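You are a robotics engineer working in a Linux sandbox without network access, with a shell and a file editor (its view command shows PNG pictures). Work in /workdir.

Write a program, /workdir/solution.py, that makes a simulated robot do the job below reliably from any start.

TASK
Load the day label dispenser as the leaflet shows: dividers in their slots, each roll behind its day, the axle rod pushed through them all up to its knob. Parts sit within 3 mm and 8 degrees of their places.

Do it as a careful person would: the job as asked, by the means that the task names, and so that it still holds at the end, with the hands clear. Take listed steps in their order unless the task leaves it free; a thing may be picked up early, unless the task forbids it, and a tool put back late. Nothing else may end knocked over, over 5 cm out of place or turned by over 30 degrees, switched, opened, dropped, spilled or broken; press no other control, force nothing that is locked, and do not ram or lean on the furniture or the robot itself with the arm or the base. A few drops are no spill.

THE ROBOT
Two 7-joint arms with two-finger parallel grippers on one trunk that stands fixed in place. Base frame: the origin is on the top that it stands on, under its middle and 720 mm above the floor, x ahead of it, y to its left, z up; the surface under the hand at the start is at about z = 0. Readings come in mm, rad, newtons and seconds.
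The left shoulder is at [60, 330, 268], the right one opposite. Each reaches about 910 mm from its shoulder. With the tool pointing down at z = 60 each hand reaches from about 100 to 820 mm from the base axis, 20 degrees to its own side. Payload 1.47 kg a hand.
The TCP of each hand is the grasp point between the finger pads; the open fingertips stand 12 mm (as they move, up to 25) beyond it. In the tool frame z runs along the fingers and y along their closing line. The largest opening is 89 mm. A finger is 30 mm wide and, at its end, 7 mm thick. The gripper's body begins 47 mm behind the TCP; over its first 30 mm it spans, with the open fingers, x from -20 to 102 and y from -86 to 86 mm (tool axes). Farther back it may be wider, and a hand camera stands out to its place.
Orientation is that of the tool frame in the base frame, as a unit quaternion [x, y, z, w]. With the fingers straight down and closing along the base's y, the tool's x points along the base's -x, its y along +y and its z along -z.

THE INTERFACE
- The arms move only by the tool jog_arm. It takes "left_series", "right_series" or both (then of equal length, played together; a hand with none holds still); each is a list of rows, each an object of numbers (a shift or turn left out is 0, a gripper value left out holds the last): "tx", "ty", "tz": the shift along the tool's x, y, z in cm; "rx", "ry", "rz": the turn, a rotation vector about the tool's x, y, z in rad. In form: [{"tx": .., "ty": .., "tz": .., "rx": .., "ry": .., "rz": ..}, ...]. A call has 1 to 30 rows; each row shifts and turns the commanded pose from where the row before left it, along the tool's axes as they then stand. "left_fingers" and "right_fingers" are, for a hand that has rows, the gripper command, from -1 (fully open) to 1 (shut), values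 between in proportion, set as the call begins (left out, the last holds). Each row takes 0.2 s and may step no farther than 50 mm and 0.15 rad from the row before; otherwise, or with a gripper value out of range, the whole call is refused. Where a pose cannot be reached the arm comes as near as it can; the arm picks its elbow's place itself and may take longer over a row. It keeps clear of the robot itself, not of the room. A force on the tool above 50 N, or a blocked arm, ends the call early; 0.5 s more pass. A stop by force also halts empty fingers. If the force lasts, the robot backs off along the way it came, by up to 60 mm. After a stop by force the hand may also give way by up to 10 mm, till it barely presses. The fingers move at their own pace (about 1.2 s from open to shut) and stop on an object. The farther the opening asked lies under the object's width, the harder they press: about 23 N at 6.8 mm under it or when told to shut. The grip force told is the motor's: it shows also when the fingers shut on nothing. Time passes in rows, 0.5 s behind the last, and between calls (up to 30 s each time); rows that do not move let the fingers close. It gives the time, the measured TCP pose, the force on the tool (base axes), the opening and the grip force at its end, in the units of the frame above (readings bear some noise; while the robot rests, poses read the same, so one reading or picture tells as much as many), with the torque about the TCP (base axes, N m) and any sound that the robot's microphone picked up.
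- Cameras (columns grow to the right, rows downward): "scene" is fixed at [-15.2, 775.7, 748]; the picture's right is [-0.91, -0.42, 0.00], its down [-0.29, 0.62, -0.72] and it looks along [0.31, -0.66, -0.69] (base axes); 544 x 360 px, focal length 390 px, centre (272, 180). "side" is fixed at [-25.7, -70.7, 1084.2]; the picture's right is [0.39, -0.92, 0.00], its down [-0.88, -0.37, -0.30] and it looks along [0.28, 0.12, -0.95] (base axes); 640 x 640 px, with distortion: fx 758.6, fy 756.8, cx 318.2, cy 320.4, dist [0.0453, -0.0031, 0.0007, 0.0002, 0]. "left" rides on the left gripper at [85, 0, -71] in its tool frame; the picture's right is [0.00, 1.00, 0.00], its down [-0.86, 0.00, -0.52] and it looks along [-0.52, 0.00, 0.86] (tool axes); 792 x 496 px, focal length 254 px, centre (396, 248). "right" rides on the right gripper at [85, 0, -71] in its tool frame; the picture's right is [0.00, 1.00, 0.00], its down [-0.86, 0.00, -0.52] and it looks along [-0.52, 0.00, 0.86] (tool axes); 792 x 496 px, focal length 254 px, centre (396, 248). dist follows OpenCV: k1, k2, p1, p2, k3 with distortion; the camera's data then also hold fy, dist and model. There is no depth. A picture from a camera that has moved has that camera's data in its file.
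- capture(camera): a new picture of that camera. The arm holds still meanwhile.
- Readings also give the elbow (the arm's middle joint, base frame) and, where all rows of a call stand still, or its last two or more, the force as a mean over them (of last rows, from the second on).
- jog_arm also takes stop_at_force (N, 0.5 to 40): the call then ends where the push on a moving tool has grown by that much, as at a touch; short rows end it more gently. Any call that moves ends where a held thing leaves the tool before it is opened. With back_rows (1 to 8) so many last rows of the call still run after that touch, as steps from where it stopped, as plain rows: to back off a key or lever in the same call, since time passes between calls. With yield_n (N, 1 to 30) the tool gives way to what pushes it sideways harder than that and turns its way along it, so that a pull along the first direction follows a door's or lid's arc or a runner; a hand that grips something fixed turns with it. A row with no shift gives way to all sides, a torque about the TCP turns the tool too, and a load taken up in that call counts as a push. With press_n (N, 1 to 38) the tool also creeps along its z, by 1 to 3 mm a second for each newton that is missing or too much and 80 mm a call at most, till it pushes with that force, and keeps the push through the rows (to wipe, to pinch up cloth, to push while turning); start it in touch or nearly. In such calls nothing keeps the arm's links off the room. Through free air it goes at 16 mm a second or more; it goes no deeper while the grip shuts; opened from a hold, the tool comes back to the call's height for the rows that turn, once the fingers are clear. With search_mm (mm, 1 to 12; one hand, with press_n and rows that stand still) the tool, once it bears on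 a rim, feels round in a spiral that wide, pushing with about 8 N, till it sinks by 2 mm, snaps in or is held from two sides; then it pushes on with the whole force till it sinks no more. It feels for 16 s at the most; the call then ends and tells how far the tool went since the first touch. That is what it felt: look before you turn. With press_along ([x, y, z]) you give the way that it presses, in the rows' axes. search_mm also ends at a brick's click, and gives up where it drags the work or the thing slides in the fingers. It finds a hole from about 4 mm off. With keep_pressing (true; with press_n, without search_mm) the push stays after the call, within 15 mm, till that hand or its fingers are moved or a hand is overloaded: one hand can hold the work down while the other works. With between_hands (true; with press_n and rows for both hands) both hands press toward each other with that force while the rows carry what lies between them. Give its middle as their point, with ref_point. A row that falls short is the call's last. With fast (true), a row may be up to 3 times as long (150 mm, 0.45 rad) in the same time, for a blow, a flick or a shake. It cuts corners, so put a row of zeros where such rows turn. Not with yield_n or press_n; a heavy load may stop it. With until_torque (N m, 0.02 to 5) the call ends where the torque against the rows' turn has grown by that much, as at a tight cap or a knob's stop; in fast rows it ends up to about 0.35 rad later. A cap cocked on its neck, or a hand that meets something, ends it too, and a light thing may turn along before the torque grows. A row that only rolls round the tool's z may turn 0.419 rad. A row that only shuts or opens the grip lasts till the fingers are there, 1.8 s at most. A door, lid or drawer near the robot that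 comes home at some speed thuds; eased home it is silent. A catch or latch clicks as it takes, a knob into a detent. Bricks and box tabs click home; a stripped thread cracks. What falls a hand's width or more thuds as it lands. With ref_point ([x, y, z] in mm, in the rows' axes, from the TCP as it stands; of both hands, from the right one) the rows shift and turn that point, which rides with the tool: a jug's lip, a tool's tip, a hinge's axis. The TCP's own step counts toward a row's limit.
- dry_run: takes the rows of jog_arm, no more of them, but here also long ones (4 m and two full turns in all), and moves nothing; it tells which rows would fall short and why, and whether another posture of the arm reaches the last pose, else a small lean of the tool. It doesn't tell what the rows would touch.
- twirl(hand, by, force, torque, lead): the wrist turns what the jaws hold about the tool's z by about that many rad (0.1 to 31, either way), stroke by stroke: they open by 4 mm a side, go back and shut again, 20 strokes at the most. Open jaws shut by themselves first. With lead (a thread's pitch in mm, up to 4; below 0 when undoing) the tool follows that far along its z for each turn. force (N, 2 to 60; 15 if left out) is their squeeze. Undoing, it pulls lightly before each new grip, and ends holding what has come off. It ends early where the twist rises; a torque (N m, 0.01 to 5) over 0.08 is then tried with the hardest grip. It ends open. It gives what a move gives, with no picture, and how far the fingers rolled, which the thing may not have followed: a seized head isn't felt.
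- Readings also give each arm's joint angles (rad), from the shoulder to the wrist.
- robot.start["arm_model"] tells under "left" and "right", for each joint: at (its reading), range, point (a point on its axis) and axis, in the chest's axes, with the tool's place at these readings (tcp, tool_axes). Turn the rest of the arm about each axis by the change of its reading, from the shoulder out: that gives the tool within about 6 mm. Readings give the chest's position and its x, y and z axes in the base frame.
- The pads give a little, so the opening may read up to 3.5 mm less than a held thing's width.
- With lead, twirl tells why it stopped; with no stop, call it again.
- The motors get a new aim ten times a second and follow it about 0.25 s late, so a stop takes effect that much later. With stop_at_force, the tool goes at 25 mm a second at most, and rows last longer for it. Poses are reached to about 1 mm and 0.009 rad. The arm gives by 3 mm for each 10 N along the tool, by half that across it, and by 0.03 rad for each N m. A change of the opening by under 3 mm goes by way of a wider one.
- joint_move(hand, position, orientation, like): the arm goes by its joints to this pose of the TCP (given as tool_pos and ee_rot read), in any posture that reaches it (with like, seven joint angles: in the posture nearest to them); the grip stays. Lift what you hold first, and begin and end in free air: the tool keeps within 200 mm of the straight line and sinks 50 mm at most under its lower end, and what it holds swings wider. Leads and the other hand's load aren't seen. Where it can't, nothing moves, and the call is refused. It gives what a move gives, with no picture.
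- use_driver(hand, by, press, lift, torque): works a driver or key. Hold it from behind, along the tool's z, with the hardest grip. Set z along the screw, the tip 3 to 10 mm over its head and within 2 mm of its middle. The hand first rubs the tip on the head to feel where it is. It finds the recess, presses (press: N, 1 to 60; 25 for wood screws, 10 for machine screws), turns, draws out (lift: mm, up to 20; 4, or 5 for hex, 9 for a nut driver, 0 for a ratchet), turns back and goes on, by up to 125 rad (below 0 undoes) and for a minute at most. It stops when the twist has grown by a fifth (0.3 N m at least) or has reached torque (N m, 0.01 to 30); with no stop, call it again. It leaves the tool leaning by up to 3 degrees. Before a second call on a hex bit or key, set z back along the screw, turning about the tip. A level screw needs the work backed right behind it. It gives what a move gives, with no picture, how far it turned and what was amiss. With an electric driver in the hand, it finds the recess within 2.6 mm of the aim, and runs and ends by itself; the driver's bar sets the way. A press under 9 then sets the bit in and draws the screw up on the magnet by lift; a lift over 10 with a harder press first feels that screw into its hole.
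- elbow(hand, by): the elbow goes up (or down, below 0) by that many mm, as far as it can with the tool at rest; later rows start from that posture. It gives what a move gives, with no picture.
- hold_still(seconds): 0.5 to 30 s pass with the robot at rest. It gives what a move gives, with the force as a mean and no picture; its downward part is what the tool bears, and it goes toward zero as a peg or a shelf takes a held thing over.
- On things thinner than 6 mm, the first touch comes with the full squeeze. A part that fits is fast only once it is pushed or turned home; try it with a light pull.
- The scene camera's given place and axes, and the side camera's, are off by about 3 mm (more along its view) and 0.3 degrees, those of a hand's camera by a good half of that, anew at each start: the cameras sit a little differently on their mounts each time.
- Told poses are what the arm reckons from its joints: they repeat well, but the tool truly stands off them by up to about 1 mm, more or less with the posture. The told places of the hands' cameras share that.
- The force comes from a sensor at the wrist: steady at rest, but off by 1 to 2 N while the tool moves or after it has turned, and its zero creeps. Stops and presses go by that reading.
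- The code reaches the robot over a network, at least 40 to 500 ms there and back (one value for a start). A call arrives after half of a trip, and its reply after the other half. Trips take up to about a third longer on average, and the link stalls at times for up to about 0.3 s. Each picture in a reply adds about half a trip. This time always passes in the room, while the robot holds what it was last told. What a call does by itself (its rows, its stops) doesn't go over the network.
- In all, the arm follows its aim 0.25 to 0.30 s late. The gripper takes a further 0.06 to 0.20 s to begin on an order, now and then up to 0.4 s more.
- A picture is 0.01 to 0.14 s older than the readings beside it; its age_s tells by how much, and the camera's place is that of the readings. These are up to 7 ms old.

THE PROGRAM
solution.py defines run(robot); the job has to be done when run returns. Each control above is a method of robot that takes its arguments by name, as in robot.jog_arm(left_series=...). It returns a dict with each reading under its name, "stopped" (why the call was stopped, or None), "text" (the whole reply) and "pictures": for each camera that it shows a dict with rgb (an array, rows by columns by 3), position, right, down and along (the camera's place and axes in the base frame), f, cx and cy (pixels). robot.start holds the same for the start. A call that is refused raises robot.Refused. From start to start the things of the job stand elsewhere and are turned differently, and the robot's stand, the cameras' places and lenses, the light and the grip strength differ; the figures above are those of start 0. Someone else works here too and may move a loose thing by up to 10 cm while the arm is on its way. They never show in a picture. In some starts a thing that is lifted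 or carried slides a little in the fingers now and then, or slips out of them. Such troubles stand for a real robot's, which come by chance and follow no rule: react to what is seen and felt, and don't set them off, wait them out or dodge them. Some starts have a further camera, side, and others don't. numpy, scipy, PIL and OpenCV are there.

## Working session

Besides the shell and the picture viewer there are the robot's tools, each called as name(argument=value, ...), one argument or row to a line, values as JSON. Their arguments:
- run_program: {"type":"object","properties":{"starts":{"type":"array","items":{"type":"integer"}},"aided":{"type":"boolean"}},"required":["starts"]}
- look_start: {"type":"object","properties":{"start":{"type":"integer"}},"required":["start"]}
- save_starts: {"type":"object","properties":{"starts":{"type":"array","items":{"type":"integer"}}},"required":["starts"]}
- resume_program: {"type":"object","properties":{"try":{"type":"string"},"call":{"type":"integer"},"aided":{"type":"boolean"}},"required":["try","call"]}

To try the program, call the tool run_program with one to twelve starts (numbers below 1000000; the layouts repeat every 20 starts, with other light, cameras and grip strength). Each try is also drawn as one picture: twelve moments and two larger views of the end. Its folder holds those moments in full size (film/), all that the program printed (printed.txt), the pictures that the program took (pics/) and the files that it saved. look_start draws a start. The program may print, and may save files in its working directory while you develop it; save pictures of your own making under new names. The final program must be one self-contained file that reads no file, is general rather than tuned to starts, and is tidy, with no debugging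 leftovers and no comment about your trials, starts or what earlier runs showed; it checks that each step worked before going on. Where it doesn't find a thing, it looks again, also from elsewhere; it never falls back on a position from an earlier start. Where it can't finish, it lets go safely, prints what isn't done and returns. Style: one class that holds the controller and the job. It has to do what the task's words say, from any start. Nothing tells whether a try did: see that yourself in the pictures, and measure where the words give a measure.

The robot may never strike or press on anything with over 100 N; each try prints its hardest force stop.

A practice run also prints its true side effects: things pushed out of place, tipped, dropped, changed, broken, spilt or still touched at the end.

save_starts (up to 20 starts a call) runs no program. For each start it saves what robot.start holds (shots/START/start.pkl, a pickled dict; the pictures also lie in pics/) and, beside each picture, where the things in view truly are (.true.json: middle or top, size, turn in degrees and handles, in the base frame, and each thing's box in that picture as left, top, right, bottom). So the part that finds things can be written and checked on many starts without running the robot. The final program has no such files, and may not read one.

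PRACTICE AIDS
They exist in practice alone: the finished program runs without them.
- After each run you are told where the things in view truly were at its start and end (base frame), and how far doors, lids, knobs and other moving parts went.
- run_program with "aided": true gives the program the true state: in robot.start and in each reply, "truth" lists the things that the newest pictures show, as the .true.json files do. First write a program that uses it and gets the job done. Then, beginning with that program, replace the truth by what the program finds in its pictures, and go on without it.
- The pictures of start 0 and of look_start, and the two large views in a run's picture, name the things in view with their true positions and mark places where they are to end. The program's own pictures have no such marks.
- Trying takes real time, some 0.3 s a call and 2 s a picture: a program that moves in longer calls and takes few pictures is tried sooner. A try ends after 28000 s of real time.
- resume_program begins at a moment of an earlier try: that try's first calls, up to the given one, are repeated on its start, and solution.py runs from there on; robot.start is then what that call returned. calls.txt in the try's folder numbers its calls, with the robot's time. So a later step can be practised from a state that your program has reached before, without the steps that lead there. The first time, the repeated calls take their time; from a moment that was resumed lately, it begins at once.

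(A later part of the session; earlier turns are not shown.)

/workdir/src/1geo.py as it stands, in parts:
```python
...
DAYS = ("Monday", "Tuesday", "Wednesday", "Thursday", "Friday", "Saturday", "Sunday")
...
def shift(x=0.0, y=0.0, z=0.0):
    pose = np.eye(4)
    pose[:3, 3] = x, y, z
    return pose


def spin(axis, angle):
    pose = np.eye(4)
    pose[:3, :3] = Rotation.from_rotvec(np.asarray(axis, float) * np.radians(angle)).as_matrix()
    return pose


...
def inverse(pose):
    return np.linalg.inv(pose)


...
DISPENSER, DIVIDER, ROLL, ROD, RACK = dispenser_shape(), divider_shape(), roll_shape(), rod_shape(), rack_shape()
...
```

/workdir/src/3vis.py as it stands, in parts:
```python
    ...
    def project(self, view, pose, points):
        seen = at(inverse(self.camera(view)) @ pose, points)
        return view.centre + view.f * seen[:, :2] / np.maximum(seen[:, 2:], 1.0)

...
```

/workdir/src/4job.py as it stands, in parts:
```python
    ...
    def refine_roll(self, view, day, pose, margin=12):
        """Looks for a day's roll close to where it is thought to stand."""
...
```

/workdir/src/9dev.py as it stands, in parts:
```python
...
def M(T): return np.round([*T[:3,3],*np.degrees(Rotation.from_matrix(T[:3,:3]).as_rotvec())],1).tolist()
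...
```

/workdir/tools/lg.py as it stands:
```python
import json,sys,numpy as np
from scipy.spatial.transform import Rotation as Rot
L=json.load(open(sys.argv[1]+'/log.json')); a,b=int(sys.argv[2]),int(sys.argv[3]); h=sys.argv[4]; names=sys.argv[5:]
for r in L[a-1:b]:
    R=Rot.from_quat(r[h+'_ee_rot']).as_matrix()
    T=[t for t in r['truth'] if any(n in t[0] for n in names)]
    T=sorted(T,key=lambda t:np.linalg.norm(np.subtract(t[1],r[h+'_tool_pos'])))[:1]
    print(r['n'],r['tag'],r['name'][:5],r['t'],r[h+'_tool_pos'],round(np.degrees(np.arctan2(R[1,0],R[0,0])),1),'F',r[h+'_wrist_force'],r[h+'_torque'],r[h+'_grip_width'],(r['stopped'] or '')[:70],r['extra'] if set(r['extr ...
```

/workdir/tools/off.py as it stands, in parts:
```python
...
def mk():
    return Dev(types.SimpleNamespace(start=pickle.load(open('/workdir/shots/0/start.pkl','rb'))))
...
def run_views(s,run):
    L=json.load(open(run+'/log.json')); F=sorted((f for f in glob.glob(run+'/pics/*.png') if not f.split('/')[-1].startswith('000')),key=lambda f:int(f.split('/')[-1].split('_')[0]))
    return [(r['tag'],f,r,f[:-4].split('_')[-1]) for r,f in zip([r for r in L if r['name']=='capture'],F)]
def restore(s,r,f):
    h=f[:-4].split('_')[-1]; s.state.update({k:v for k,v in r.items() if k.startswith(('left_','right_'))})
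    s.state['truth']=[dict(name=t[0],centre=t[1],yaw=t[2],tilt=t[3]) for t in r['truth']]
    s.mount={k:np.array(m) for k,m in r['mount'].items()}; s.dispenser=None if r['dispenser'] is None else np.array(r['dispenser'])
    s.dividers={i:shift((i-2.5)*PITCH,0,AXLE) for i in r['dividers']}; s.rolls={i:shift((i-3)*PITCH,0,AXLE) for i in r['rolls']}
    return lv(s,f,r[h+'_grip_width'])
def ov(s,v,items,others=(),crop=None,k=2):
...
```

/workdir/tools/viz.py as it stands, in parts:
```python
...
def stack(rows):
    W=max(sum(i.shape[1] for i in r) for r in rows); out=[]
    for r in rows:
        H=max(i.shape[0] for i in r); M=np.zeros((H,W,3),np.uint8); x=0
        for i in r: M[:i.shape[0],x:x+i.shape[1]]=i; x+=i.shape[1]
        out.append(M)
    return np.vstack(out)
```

```bash
cd /workdir; cat > tmp/a.py <<'E'
exec(open('/workdir/tools/off.py').read())
rows=[[],[]]
for st in (43,48,51,53):
    run=f'runs/012_start{st}'; s=mk()
    V=[x for x in run_views(s,run) if 'fetch_roll' in x[0]]
    for k,(t,f,r,h) in enumerate((V[-1],V[-2])):
        v=restore(s,r,f); day=len(s.rolls); T=[t for t in s.state['truth'] if DAYS[day].lower() in t['name']][0]
        p=shift(*T['centre'])@spin(Z,T['yaw']-90); q=s.refine_roll(v,day,p); u=s.project(v,p,np.zeros((1,3)))[0]
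        print(st,day,M(inverse(p)@q.pose)); rows[k].append(ov(s,v,[(ROLL,q.pose)],crop=(u[0]-48,u[1]-52,u[0]+48,u[1]+52),k=4))
cv2.imwrite('tmp/m.png',stack(rows))
E
python3 tmp/a.py; grep -n -B3 -A3 "placed 3" runs/012_start50/notes.txt | cut -c1-150; python3 tools/lg.py runs/012_start50 262 275 left thursday | cut -c1-220
```

```text
43 6 [0.8, 2.1, 0.0, 0.0, -0.0, -1.0]
43 5 [0.6, 0.2, 0.0, -0.0, 0.0, -0.6]
48 6 [0.1, 2.4, 0.0, 0.0, 0.0, -0.6]
48 5 [0.3, 0.9, 0.0, 0.0, 0.0, -0.7]
51 6 [0.5, 0.8, 0.0, 0.0, 0.0, -1.0]
51 5 [0.1, 0.5, 0.0, 0.0, 0.0, -0.8]
53 6 [0.3, 1.7, 0.0, 0.0, 0.0, -1.7]
53 5 [0.7, -1.4, 0.0, -0.0, 0.0, -0.6]
46-235 roll 3 1.64 3 [[0.3, -1.1, -0.0], 90]
47-242 in hand 0.7 54 [-0.2, 0.8, 0.8, 0.0, 0.0, 0.3]
48-244 lowered [-0.2, 0.3, -40.9]
49:247 placed 3 0.82 [-1.4, 1.0, 1.4, 0.0, -0.1, 0.3] [[-1.6, -1.2, -0.1], 90]
50-249 bay 4 [[0.68, 7.6], [0.78, 3.3]] [[[2.1, -1.1, 2.1], 8], [[1.3, -0.3, 3.1], 4]]
51-255 bay 4 [[0.71, 5.77], [0.84, 4.21]] [[[2.3, -1.2, 2.0], 8], [[1.5, -0.3, 2.0], 4]]
52-261 bay 4 [[0.8, -0.32], [0.74, 4.16]] [[[-0.8, -1.2, 3.0], 0], [[1.4, -0.4, 2.0], 4]]
262 set_roll:836 fetch_roll:815 travel:516 swing:248 joint 389.1 [330.3, 299.2, 135.7] 0.3 F [0.0, -0.2, -0.1] [0.02, 0.01, 0.0] 16.8   [([239.0, 97.0, 47.0], -179.0, 90)]
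263 set_roll:836 fetch_roll:816 look:486 captu 389.1 [330.3, 299.2, 135.7] 0.3 F [0.0, -0.2, -0.1] [0.02, 0.01, 0.0] 16.8   [([239.0, 97.0, 47.0], -179.0, 90)]
264 set_roll:836 fetch_roll:824 glide:270 jog_a 391.0 [328.5, 345.5, 115.2] -3.7 F [0.1, 0.0, -0.2] [0.0, 0.02, 0.0] 42.0   [([239.0, 97.0, 47.0], -179.0, 90)]
265 set_roll:836 fetch_roll:825 glide:270 jog_a 393.4 [329.2, 345.6, 76.2] -3.7 F [0.1, 0.3, 0.4] [-0.04, 0.02, 0.0] 42.0   [([239.0, 97.0, 47.0], -179.0, 90)]
266 set_roll:836 fetch_roll:825 grip:288 jog_a 395.0 [329.2, 345.6, 76.2] -4.1 F [0.0, 0.2, 0.4] [-0.05, 0.0, 0.0] 24.8   [([239.0, 97.0, 47.0], -179.0, 90)]
267 set_roll:836 fetch_roll:826 glide:270 jog_a 396.4 [328.8, 345.1, 106.0] -4.1 F [0.1, 0.1, -0.3] [-0.02, 0.01, 0.0] 24.8   [([239.0, 97.0, 47.0], -179.0, 90)]
268 set_roll:836 fetch_roll:827 glide:270 jog_a 397.5 [328.1, 345.7, 167.4] -4.1 F [0.1, 0.1, -0.6] [-0.01, 0.01, 0.0] 24.8   [([239.0, 97.0, 47.0], -179.0, 90)]
269 set_roll:837 glide:270 jog_a 400.3 [240.3, 61.1, 165.0] 0.3 F [-0.2, 0.2, -0.3] [-0.03, -0.02, 0.01] 24.8   [([239.0, 97.0, 47.0], -179.0, 90)]
270 set_roll:840 look:486 captu 400.3 [240.3, 61.1, 165.0] 0.3 F [-0.2, 0.2, -0.3] [-0.03, -0.02, 0.01] 24.8   [([239.0, 97.0, 47.0], -179.0, 90)]
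271 set_roll:846 glide:270 jog_a 401.8 [240.1, 61.8, 152.5] 0.3 F [-0.5, 0.0, -0.6] [-0.01, -0.07, 0.0] 24.8   [([239.0, 97.0, 47.0], -179.0, 90)]
272 set_roll:847 glide:270 jog_a 405.2 [240.6, 61.5, 104.4] 0.3 F [0.0, -0.2, -0.4] [0.04, -0.01, 0.0] 24.8   [([239.0, 97.0, 47.0], -179.0, 90)]
273 set_roll:849 grip:288 jog_a 406.4 [240.6, 61.5, 104.5] 0.3 F [0.1, -0.1, 0.0] [0.02, 0.02, 0.01] 29.5   [([239.0, 97.0, 47.0], -179.0, 90)]
274 set_roll:850 glide:270 jog_a 407.6 [240.5, 62.4, 149.7] 0.2 F [-0.1, -0.4, -0.1] [0.06, -0.01, -0.01] 29.5   [([239.0, 97.0, 47.0], -179.0, 90)]
275 set_roll:851 look:486 captu 407.6 [240.5, 62.4, 149.7] 0.2 F [-0.1, -0.4, -0.1] [0.06, -0.01, -0.01] 29.5   [([239.0, 97.0, 47.0], -179.0, 90)]
```

View /workdir/tmp/m.png

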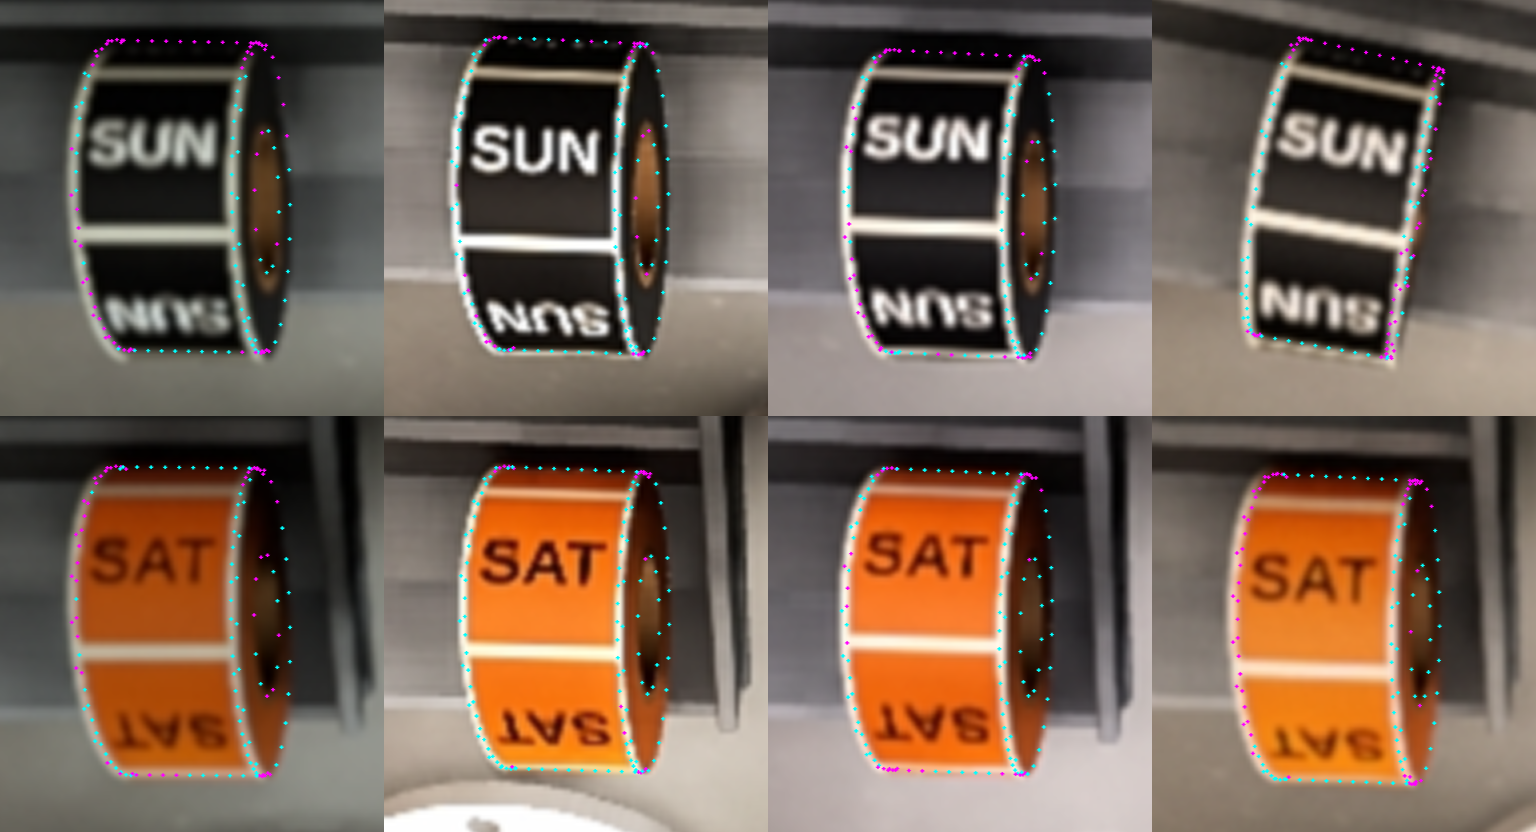

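```bash
cd /workdir; ls; wc -l src/*.py tools/*.py; cat src/1geo.py src/2ctl.py
```

```text
pics
runs
shots
solution.py
src
start0
tmp
tools
  186 src/1geo.py
  110 src/2ctl.py
  191 src/3vis.py
  461 src/4job.py
   38 src/9dev.py
   63 src/base.py
   11 tools/ed.py
   29 tools/ex2lib.py
   40 tools/exlib.py
   27 tools/kin.py
   13 tools/lay.py
    8 tools/lg.py
   83 tools/meas.py
   18 tools/mont.py
   28 tools/off.py
   46 tools/viz.py
   20 tools/xp.py
 1372 total
"""Loads the day label dispenser: six dividers, seven rolls, then the axle rod.

Lengths are in mm and angles in degrees unless a name says otherwise. A pose is a
4 x 4 matrix. Every part has its x axis along the axle. Things are found by fitting
their edges to the pictures of the hand cameras.
"""
from types import SimpleNamespace

import cv2
import numpy as np
from scipy.optimize import linear_sum_assignment
from scipy.spatial import ConvexHull
from scipy.spatial.transform import Rotation

X, Y, Z = np.eye(3)
OPEN = 88.8

PITCH = 33.8
AXLE = 47.0
WALL = 126.4
ROD_LENGTH = 254.0
DAYS = ("Monday", "Tuesday", "Wednesday", "Thursday", "Friday", "Saturday", "Sunday")
DAY_COLOURS = np.array([(47, 83, 180), (228, 205, 35), (215, 50, 45), (115, 60, 32),
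                        (65, 168, 82), (222, 120, 28), (35, 33, 32)], float)


def wrap(angle, period=360.0):
    return (angle + period / 2) % period - period / 2


def shift(x=0.0, y=0.0, z=0.0):
    pose = np.eye(4)
    pose[:3, 3] = x, y, z
    return pose


def spin(axis, angle):
    pose = np.eye(4)
    pose[:3, :3] = Rotation.from_rotvec(np.asarray(axis, float) * np.radians(angle)).as_matrix()
    return pose


def nudge(step):
    """The pose of a shift and a rotation vector in rad."""
    return shift(*step[:3]) @ spin(step[3:6], np.degrees(1.0))


def inverse(pose):
    return np.linalg.inv(pose)


def at(pose, points):
    return np.asarray(points, float) @ pose[:3, :3].T + pose[:3, 3]


def yaw_of(pose):
    return np.degrees(np.arctan2(pose[1, 0], pose[0, 0]))


def gap(a, b):
    return np.linalg.norm(a[:3, 3] - b[:3, 3])


def tool(point, heading=0.0, lean=0.0):
    """A tool pose with the fingers down, the camera toward heading and the wrist leaning that way."""
    return shift(*point) @ spin(Z, heading) @ spin(X, 180) @ spin(Y, -lean)


def finger_reach(opening):
    """How far the fingertips stand beyond the TCP."""
    return np.sqrt(55 ** 2 - (35.5 - (OPEN - opening) / 2) ** 2) - 29.7


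def tint(colours):
    """Hue and strength of colours, and with less weight their brightness."""
    high, low = colours.max(-1, keepdims=True), colours.min(-1, keepdims=True)
    return np.concatenate([(colours - low) / (high - low + 40), 0.4 * np.log(high + 40)], -1)


def line(a, b, count, dark=(0, 0, 0)):
    """Edge points as rows of place, direction, the side known to be darker and a flag for white lines."""
    a, b = np.array(a, float), np.array(b, float)
    share = (np.arange(count)[:, None] + 0.75) / (count + 0.5)
    return np.hstack([a + share * (b - a), np.tile(np.r_[(b - a) / np.linalg.norm(b - a), dark, 0], (count, 1))])


def arc(x, z, radius, start, end, count, white=False):
    angle = np.radians(start + (end - start) * (np.arange(count) + 0.5) / count)
    c, s, o = np.cos(angle), np.sin(angle), np.zeros(count)
    return np.column_stack([x + o, radius * c, z + radius * s, o, -s, c, o, o, o, o + white])


def prism(profile, x0, x1):
    return np.array([(x, y, z) for x in (x0, x1) for y, z in profile], float)


def block(x0, x1, y0, y1, z0, z1):
    return prism([(y0, z0), (y1, z0), (y1, z1), (y0, z1)], x0, x1)


def round_profile(z, radius, end=360):
    return [(radius * np.cos(a), z + radius * np.sin(a)) for a in np.radians(np.arange(0, end + 1, 15))]


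def shape(edges, solids, barrels=()):
    """Edges, convex solids that hide what is behind them, and cylinders as (x0, x1, radius, points)."""
    planes = [np.unique(np.round(ConvexHull(s).equations, 4), axis=0) for s in solids]
    return SimpleNamespace(edges=np.vstack(edges), solids=solids, planes=planes, barrels=barrels)


def dispenser_shape():
    """Origin on the table under the middle of the axle, x toward Sunday, the labels at -y."""
    edges, solids = [], [block(-WALL, WALL, -50, 40.6, 0, 20)]
    for side in (-1, 1):
        for x in (side * 116.3, side * WALL):
            edges += [arc(x, AXLE, 32, 0, 180, 18)]
        edges += [arc(side * 116.3, AXLE, 8, 0, 360, 10), line((side * WALL, -50, 20), (side * WALL, -37, 20), 2),
                  line((side * WALL, -50, 0), (side * WALL, 40.6, 0), 6)]
        solids += [prism(round_profile(AXLE, 32, 180) + [(-32, 0), (32, 0)], side * 116.3, side * WALL),
                   block(-116.3, 116.3, side * 32.6, side * 36.7, 0, 37),
                   prism([(side * 12, 20), (side * 32.6, 20), (side * 32.6, 37), (side * 29, 37)], -116.3, 116.3)]
        for x in (np.arange(7) - 3) * PITCH:
            edges += [line((x - 13, side * y, z), (x + 13, side * y, z), 2) for y, z in ((12, 20), (29, 37), (36.7, 37))]
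            edges += [line((x + side * 15.1, -48.5, 20), (x + side * 15.1, -39.1, 20), 2, -side * X),
                      line((x - 15, side * 4.7 - 43.8, 20), (x + 15, side * 4.7 - 43.8, 20), 2, -side * Y)]
        for x in (np.arange(6) - 2.5) * PITCH:
            edges += [line((x + u * 1.8, side * 12, 20), (x + u * 2.8, side * 29, 37), 4, -u * X) for u in (-1, 1)]
    edges += [arc(WALL, AXLE, 8, 0, 360, 10), line((-116, 40.6, 20), (116, 40.6, 20), 14)]
    edges += [line((-WALL, y, 0), (WALL, y, 0), 14) for y in (-50, 40.6)]
    return shape(edges, solids)


def divider_shape():
    """Origin in the middle of the hole, the flat side at -z."""
    edges = []
    for x in (-1.5, 1.5):
        edges += [arc(x, 0, 32, 0, 180, 26), arc(x, 0, 9, 0, 360, 10), line((x, -27, -27), (x, 27, -27), 22)]
        edges += [line((x, y, -23), (x, y, 0), 8) for y in (-32, 32)]
    return shape(edges, [prism(round_profile(0, 32, 180) + [(-32, -24), (-29, -27), (29, -27), (32, -24)], -1.5, 1.5)])


def roll_shape():
    """Origin in the middle; the labels have a white border."""
    edges = []
    for side in (-1, 1):
        edges += [arc(side * 11.7, 0, 26.8, 0, 360, 60, white=True), arc(side * 12.5, 0, 26.7, 0, 360, 24),
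                  arc(side * 12.5, 0, 12.5, 0, 360, 12)]
    return shape(edges, [prism(round_profile(0, 26.7), -12.5, 12.5)], [(-12.5, 12.5, 26.7, 10)])


def rod_shape():
    """Origin where the shaft meets the knob, the tip at -x."""
    edges = [arc(x, 0, 12, 0, 360, 20) for x in (0, 20)]
    solids = [prism(round_profile(0, 12), 0, 20), prism(round_profile(0, 3.5), 8 - ROD_LENGTH, 0)]
    return shape(edges, solids, [(8 - ROD_LENGTH, 0, 3.5, 40), (0, 20, 12, 6)])


def rack_shape():
    """Origin on the table under the middle of the row of dividers, the rod at +y."""
    edges = [line((side * 149.2, -54.6, 7), (side * 149.2, 134.6, 7), 24, -side * X) for side in (-1, 1)]
    edges += [line((-149, 40 + side * 94.6, 7), (149, 40 + side * 94.6, 7), 36, -side * Y) for side in (-1, 1)]
    solids = [block(-149, 149, -54, 134, 0, 7), block(-125, 125, -25.5, 25.5, 7, 22)]
    for x in (-88.8, 69.7):
        for y in (84.8, 103.8):
            corners = [(x - 5, y - 5, 30.5), (x + 5, y - 5, 30.5), (x + 5, y + 5, 30.5), (x - 5, y + 5, 30.5)]
            edges += [line(corners[k - 1], corners[k], 4) for k in range(4)]
            solids += [block(x - 5, x + 5, y - 5, y + 5, 7, 30.5)]
    return shape(edges, solids)


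def finger_shape(opening):
    """Both fingers in the tool frame; it serves to hide what is behind them."""
    tip = finger_reach(opening)
    return shape([np.zeros((0, 10))], [block(-17, 17, side * opening / 2, side * (opening / 2 + 12), -50, tip + 2)
                                       for side in (-1, 1)])


DISPENSER, DIVIDER, ROLL, ROD, RACK = dispenser_shape(), divider_shape(), roll_shape(), rod_shape(), rack_shape()
ROLL_BAND = np.vstack([arc(x, 0, 27, 0, 360, 36)[:, :3] for x in (-8, -3, 3, 8)])
ROLL_SURROUND = np.array([(x, y, 0) for x in (-7, 0, 7) for y in (-34, -31, 31, 34)], float)


class Setback(Exception):
    """A step cannot be finished."""


class DispenserLoader:
    """The right hand sets the dividers and the rod, the left hand the rolls."""

    def __init__(self, robot):
        self.robot = robot
        self.state = dict(robot.start)
        self.aim = {hand: self.pose(hand) for hand in ("left", "right")}
        self.mount = {hand: np.eye(4) for hand in self.aim}
        self.dispenser = None
        self.rack = None
        self.dividers = {}
        self.rolls = {}
        self.waiting = {}

    # Moving

    def call(self, control, **arguments):
        reply = getattr(self.robot, control)(**arguments)
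        self.state.update(reply)
        return reply

    def pose(self, hand):
        pose = shift(*self.state[hand + "_tool_pos"])
        pose[:3, :3] = Rotation.from_quat(self.state[hand + "_ee_rot"]).as_matrix()
        return pose

    def opening(self, hand):
        return self.state[hand + "_grip_width"]

    def chain(self, hand, joints):
        """The tool pose at these joint angles, and each joint's point and axis."""
        model = self.robot.start["arm_model"][hand]
        link, points, axes = shift(*self.state["chest position"]), [], []
        link[:3, :3] = np.transpose(self.state["chest axes"])
        for point, axis, turn in zip(np.array(model["point"]), np.array(model["axis"]), joints - model["at"]):
            points.append(at(link, point))
            axes.append(link[:3, :3] @ axis)
            link = link @ shift(*point) @ spin(axis, np.degrees(turn)) @ shift(*-point)
        end = shift(*model["tcp"])
        end[:3, :3] = np.transpose(model["tool_axes"])
        return link @ end, np.array(points), np.array(axes)

    def posture(self, hand, goal):
        """Elbow-up joint angles that reach the pose, or None."""
        model = self.robot.start["arm_model"][hand]
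        low, high = np.transpose(model["range"])
        outward = goal[:2, 3] - model["point"][0][:2]
        joints = np.array([np.arctan2(outward[1], outward[0]) * model["axis"][0][2], 0, 0, 2.2, 0, 0.9, 0])
        pose, _, axes = self.chain(hand, joints)
        joints[6] = np.radians(yaw_of(inverse(pose) @ goal)) * np.sign(axes[6] @ pose[:3, 2])
        ease = np.array([1, 1, 0.02, 1, 1, 1, 1])
        for _ in range(30):
            pose, points, axes = self.chain(hand, joints)
            error = np.r_[(goal - pose)[:3, 3] / 300, Rotation.from_matrix(goal[:3, :3] @ pose[:3, :3].T).as_rotvec()]
            if abs(error).max() < 1e-3:
                return joints
            jacobian = np.vstack([np.cross(axes, pose[:3, 3] - points).T / 300, axes.T]) * ease
            step = ease * (jacobian.T @ np.linalg.solve(jacobian @ jacobian.T + 1e-4 * np.eye(6), error))
            joints = np.clip(joints + step * min(1, 0.4 / abs(step).max()), low + 0.06, high - 0.06)
        return None

    def swing(self, hand, goal):
        """Goes through free air by the joints, which also restores a good posture."""
        joints = self.posture(hand, goal)
        if joints is None:
            raise Setback(f"the {hand} hand does not reach {np.round(goal[:3, 3])}")
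        try:
            self.call("joint_move", hand=hand, position=goal[:3, 3].tolist(), like=joints.tolist(),
                      orientation=Rotation.from_matrix(goal[:3, :3]).as_quat().tolist())
        except self.robot.Refused:
            self.glide(hand, goal)
        self.aim[hand] = goal if gap(goal, self.pose(hand)) < 3 else self.pose(hand)

    def glide(self, hand, *goals, step=35.0, turn=0.12, opening=None, **options):
        """Goes in straight lines through the poses. Gives the reason if it was stopped, else None."""
        path = [self.aim[hand]]
        for goal in goals:
            start = path[-1]
            twist = Rotation.from_matrix(start[:3, :3].T @ goal[:3, :3]).as_rotvec()
            count = int(np.ceil(max(1, gap(start, goal) / step, np.linalg.norm(twist) / turn)))
            for share in np.arange(1, count + 1) / count:
                path.append(shift(*share * (goal - start)[:3, 3]) @ start @ nudge(np.r_[0, 0, 0, share * twist]))
        moves = [inverse(a) @ b for a, b in zip(path, path[1:])]
        rows = [dict(zip(("tx", "ty", "tz", "rx", "ry", "rz"),
                         np.r_[move[:3, 3] / 10, Rotation.from_matrix(move[:3, :3]).as_rotvec()].tolist()))
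                for move in moves]
        if opening is not None:
            options[hand + "_fingers"] = float(1 - 2 * min(opening, OPEN) / OPEN)
        for first in range(0, len(rows), 30):
            stopped = self.call("jog_arm", **{hand + "_series": rows[first:first + 30]}, **options)["stopped"]
            if stopped:
                self.aim[hand] = self.nearest(path, self.pose(hand))
                return stopped
        self.aim[hand] = path[-1]
        return None

    def nearest(self, path, pose):
        """Where on its path the commanded pose stands after a stop."""
        places = []
        for a, b in zip(path, path[1:]):
            stride = (b - a)[:3, 3]
            share = np.clip((pose - a)[:3, 3] @ stride / max(stride @ stride, 1e-9), 0, 1)
            places.append(shift(*share * stride) @ a)
        best = min(places, key=lambda place: np.linalg.norm((place - pose)[:3] * (50, 50, 50, 1)))
        return best if gap(best, pose) < 2 else pose

    def grip(self, hand, opening):
        self.call("jog_arm", **{hand + "_series": [{}], hand + "_fingers": float(1 - 2 * opening / OPEN)})
        return self.opening(hand)
```

```bash
cd /workdir; cat src/3vis.py
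```

```text
    # Seeing

    def view_of(self, hand, picture, opening):
        """A picture with its told camera pose and the pixels that the own fingers leave free."""
        told = shift(*picture["position"])
        told[:3, :3] = np.column_stack([picture["right"], picture["down"], picture["along"]])
        image = cv2.GaussianBlur(np.asarray(picture["rgb"], np.float32), (0, 0), 0.6)
        view = SimpleNamespace(hand=hand, told=told, image=image, f=picture["f"], maps={},
                               centre=np.array([picture["cx"], picture["cy"]]) - 0.5)
        free = np.zeros(image.shape[:2], np.uint8)
        free[6:445, 6:-6] = 1
        camera = shift(85, 0, -71) @ spin(Y, -31.2) @ spin(Z, 90)
        for side in (-1, 1):
            inner, tip = side * (opening / 2 - 2), finger_reach(opening)
            for part in (block(-17, 17, inner, inner + side * 17, tip - 45, tip + 4),
                         np.vstack([block(-20, 20, inner, inner + side * 30, tip - 45, tip - 35),
                                    block(-20, 20, inner, inner + side * 50, -50, -47)])):
                seen = at(inverse(camera), part)
                pixels = view.centre + view.f * seen[:, :2] / seen[:, 2:]
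                cv2.fillConvexPoly(free, cv2.convexHull(pixels.astype(np.int32)), 0)
        view.free = free > 0
        return view

    def camera(self, view):
        return view.told @ self.mount[view.hand]

    def project(self, view, pose, points):
        seen = at(inverse(self.camera(view)) @ pose, points)
        return view.centre + view.f * seen[:, :2] / np.maximum(seen[:, 2:], 1.0)

    def unhidden(self, view, pose, points, things):
        """Which points lie behind none of the things, given as (shape, pose)."""
        clear = np.ones(len(points), bool)
        for form, place in things:
            eye = at(inverse(place), self.camera(view)[:3, 3])
            rays = at(inverse(place) @ pose, points) - eye
            for planes in form.planes:
                outside, rate = planes[:, :3] @ eye + planes[:, 3] + 0.35, rays @ planes[:, :3].T + 1e-9
                enter = np.where(rate < 0, -outside / rate, 0).max(1)
                leave = np.where(rate > 0, -outside / rate, 1).min(1)
                clear &= np.maximum(enter, 0) >= np.minimum(leave, 1)
        return clear

    def in_sight(self, view, pose, points, things):
        column, row = np.clip(self.project(view, pose, points), 0, np.array(view.free.shape[::-1]) - 1).astype(int).T
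        return view.free[row, column] & self.unhidden(view, pose, points, things)

    def outline(self, view, form, pose):
        """The edges of a shape together with the contours of its cylinders."""
        eye = at(inverse(pose), self.camera(view)[:3, 3])
        edges = [form.edges]
        for x0, x1, radius, count in form.barrels:
            spread = np.arccos(min(1.0, radius / np.hypot(eye[1], eye[2])))
            for angle in np.arctan2(eye[2], eye[1]) + np.array([-spread, spread]):
                y, z = radius * np.cos(angle), radius * np.sin(angle)
                edges.append(line((x0, y, z), (x1, y, z), count))
        return np.vstack(edges)

    def match(self, view, pose, edges, reach):
        """For each edge point the normal, and the offset along it to the best edge in the picture (px)."""
        pixels = self.project(view, pose, edges[:, :3])
        along = self.project(view, pose, edges[:, :3] + 0.1 * edges[:, 3:6]) - pixels
        along /= np.linalg.norm(along, axis=1, keepdims=True) + 1e-9
        normal = along[:, ::-1] * (-1, 1)
        darker = np.sign(((self.project(view, pose, edges[:, :3] + 0.1 * edges[:, 6:9]) - pixels) * normal).sum(1))
        steps = np.arange(-reach - 2.5, reach + 2.51, 0.5)
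        strips = []
        for aside in (-1.2, 0, 1.2):
            grid = (pixels[:, None] + steps[:, None] * normal[:, None] + aside * along[:, None]).astype(np.float32)
            strips.append(cv2.remap(view.image, grid[..., 0], grid[..., 1], cv2.INTER_LINEAR))
        profile = sum(strips) / 3
        change, pale = profile[:, 5:-3] - profile[:, 3:-5], profile.min(2)
        ridge = pale[:, 4:-4] - (pale[:, :-8] + pale[:, 8:]) / 2
        strength = np.where(edges[:, 9:] > 0, np.maximum(ridge, 0), np.linalg.norm(change, axis=2))
        crossing = np.linalg.norm(strips[2] - strips[0], axis=2)[:, 5:-5] / 2.4
        before, middle, after = strength[:, :-2], strength[:, 1:-1], strength[:, 2:]
        peak = (middle >= before) & (middle > after) & (middle > 8 + 12 * edges[:, 9:]) & (crossing < 0.45 * middle)
        peak &= change[:, 1:-1].sum(2) * darker[:, None] <= 0
        merit = peak * np.sqrt(middle) * np.exp(-0.7 * (steps[5:-5] / reach) ** 2)
        best = np.arange(len(edges)), merit.argmax(1)
        bend = np.minimum(before[best] - 2 * middle[best] + after[best], -1e-6)
        offset = steps[5:-5][best[1]] + np.clip(0.25 * (before[best] - after[best]) / bend, -0.25, 0.25)
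        return normal, offset, peak[best]

    def fit(self, views, form, pose, slack, others=(), reach=5.0, calibrate=False):
        """Moves a shape until its edges lie on those of the pictures.

        slack is how far it is expected to be off, along and about its own axes. With
        calibrate the camera's mount is corrected too. The result holds the pose, the
        number of edge points in sight and the share of them that was found.
        """
        spread = np.r_[slack[:3], np.radians(slack[3:]), np.repeat((2.5, 0.004), 3) * calibrate] + 1e-6
        moved, hand = np.zeros(12), views[0].hand
        for turn, span in enumerate(np.maximum(reach * np.array([1, 1, 0.7, 0.5, 0.4, 0.3, 0, 0]), 1.5)):
            if turn in (0, 4):
                outlines = [self.outline(view, form, pose) for view in views]
                outlines = [edges[self.in_sight(view, pose, edges[:, :3], [(form, pose), *others])]
                            for view, edges in zip(views, outlines)]
            rows, offsets = [np.zeros((0, 12))], [np.zeros(0)]
            for view, edges in zip(views, outlines):
                if len(edges):
                    normal, offset, found = self.match(view, pose, edges, span)
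                    relative, points, normal = inverse(self.camera(view)) @ pose, edges[found, :3], normal[found]
                    seen = at(relative, points)
                    pull = np.column_stack([normal, -(normal * seen[:, :2]).sum(1) / seen[:, 2]]) * view.f / seen[:, 2:]
                    own = pull @ relative[:3, :3]
                    rows.append(np.hstack([own, np.cross(points, own), -pull, -np.cross(seen, pull)]))
                    offsets.append(offset[found])
            rows, offsets, step = np.vstack(rows) * spread, np.concatenate(offsets), np.zeros(12)
            for _ in range(3):
                weighted = rows.T / (1 + ((offsets - rows @ step) / (0.3 * span)) ** 2)
                step = np.linalg.solve(weighted @ rows + np.eye(12), weighted @ offsets - moved)
            moved += step
            pose = pose @ nudge((step * spread)[:6])
            if calibrate:
                self.mount[hand] = self.mount[hand] @ nudge((step * spread)[6:])
        count = sum(map(len, outlines))
        hits = int((abs(offsets - rows @ step) < 0.7).sum())
        return SimpleNamespace(pose=pose, count=count, hits=hits, share=hits / max(count, 25))

    def edge_maps(self, view, radius):
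        """For eight directions, how surely an edge of that direction lies within the radius (px)."""
        if radius not in view.maps:
            dx, dy = (cv2.Sobel(view.image, -1, k, 1 - k, scale=1 / 8) for k in (1, 0))
            a, b = (dx * dx - dy * dy).sum(2), 2 * (dx * dy).sum(2)
            strength = np.clip((np.hypot(a, b) ** 0.5 - 5) / 12, 0, 1) * view.free
            direction = np.degrees(np.arctan2(b, a)) / 2 + 90
            disc = cv2.getStructuringElement(cv2.MORPH_ELLIPSE, (2 * radius + 1,) * 2)
            maps = []
            for k in range(8):
                chosen = cv2.blur(strength * (abs(wrap(direction - 22.5 * k, 180)) < 17), (3, 3))
                maps.append(cv2.blur(cv2.dilate(np.minimum(2 * chosen, 1), disc), (radius, radius)))
            maps = np.array(maps, np.float32)
            view.maps[radius] = (maps - 0.6 * maps.mean(0)) * view.free
        return view.maps[radius]

    def scan(self, view, form, rest, region, yaws, step, count, paints=(), plane=np.eye(4), others=()):
        """The likeliest poses, with scores, of a shape that rests as given, over a region (x0, x1, y0, y1) and yaws.

        paints are pairs of points on the shape and a map that is high where they fit.
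        The search runs in the x-y plane of the frame plane.
        """
        camera = inverse(plane) @ self.camera(view)
        xs, ys = np.arange(region[0], region[1] + 1, step), np.arange(region[2], region[3] + 1, step)
        cells = np.stack([*np.meshgrid(xs, ys, indexing="ij"), np.zeros((len(xs), len(ys)))], -1).reshape(-1, 3)
        maps = self.edge_maps(view, int(np.clip(round(0.7 * step * view.f / abs(camera[2, 3] - rest[2, 3])), 2, 7)))
        bases = at(inverse(camera), cells).astype(np.float32).T[:, :, None]
        middle = plane @ shift(*cells.mean(0))

        def spread_out(pose, points, most):
            typical = middle @ pose
            points = points[self.unhidden(view, typical, points[:, :3], [(form, typical), *others])]
            points = points[np.linspace(0, len(points) - 1, min(len(points), most)).astype(int)]
            x, y, z = bases + (at(pose, points[:, :3]) @ camera[:3, :3]).astype(np.float32).T[:, None]
            x, y = x / np.maximum(z, 1), y / np.maximum(z, 1)
            column = np.clip(view.f * x + float(view.centre[0] + 0.5), 0, maps.shape[2] - 1).astype(np.int32)
            row = np.clip(view.f * y + float(view.centre[1] + 0.5), 0, maps.shape[1] - 1).astype(np.int32)
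            return points, x, y, row, column

        scores = []
        for yaw in yaws:
            pose = spin(Z, yaw) @ rest
            edges, x, y, row, column = spread_out(pose, self.outline(view, form, middle @ pose), 130)
            tx, ty, tz = (edges[:, 3:6] @ pose[:3, :3].T @ camera[:3, :3]).astype(np.float32).T
            direction = (np.arctan2(ty - y * tz, tx - x * tz) * (8 / np.pi) + 8.5).astype(np.int32) & 7
            score = maps[direction, row, column].mean(1)
            for points, paint in paints:
                score += paint[spread_out(pose, points, 60)[3:]].mean(1)
            scores.append(score.reshape(len(xs), len(ys)))
        scores, places = np.array(scores), []
        for _ in range(count):
            k, i, j = np.unravel_index(scores.argmax(), scores.shape)
            places.append(SimpleNamespace(pose=plane @ shift(xs[i], ys[j]) @ spin(Z, yaws[k]) @ rest, score=scores[k, i, j]))
            scores[max(k - 3, 0):k + 4, max(i - 2, 0):i + 3, max(j - 2, 0):j + 3] = -9
        return places

    def colour(self, view, pose, points, things):
        """The colour at those points that are in sight, leaving out white lettering. None if too few are."""
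        points = points[self.in_sight(view, pose, points, things)]
        if len(points) < 8:
            return None
        column, row = np.round(self.project(view, pose, points)).astype(int).T
        colours = view.image[row, column]
        return np.median(colours[colours.min(1) <= np.percentile(colours.min(1), 60)], axis=0)

    def colour_gap(self, view, colours, day):
        """How far colours of this picture are from a day's colour, whatever its cast and brightness."""
        pixels = view.image[view.free][::37]
        white = np.median(pixels[pixels.min(1) >= np.percentile(pixels.min(1), 60)], axis=0)
        return np.linalg.norm(tint(colours * (225 / white)) - tint(DAY_COLOURS[day]), axis=-1)
```

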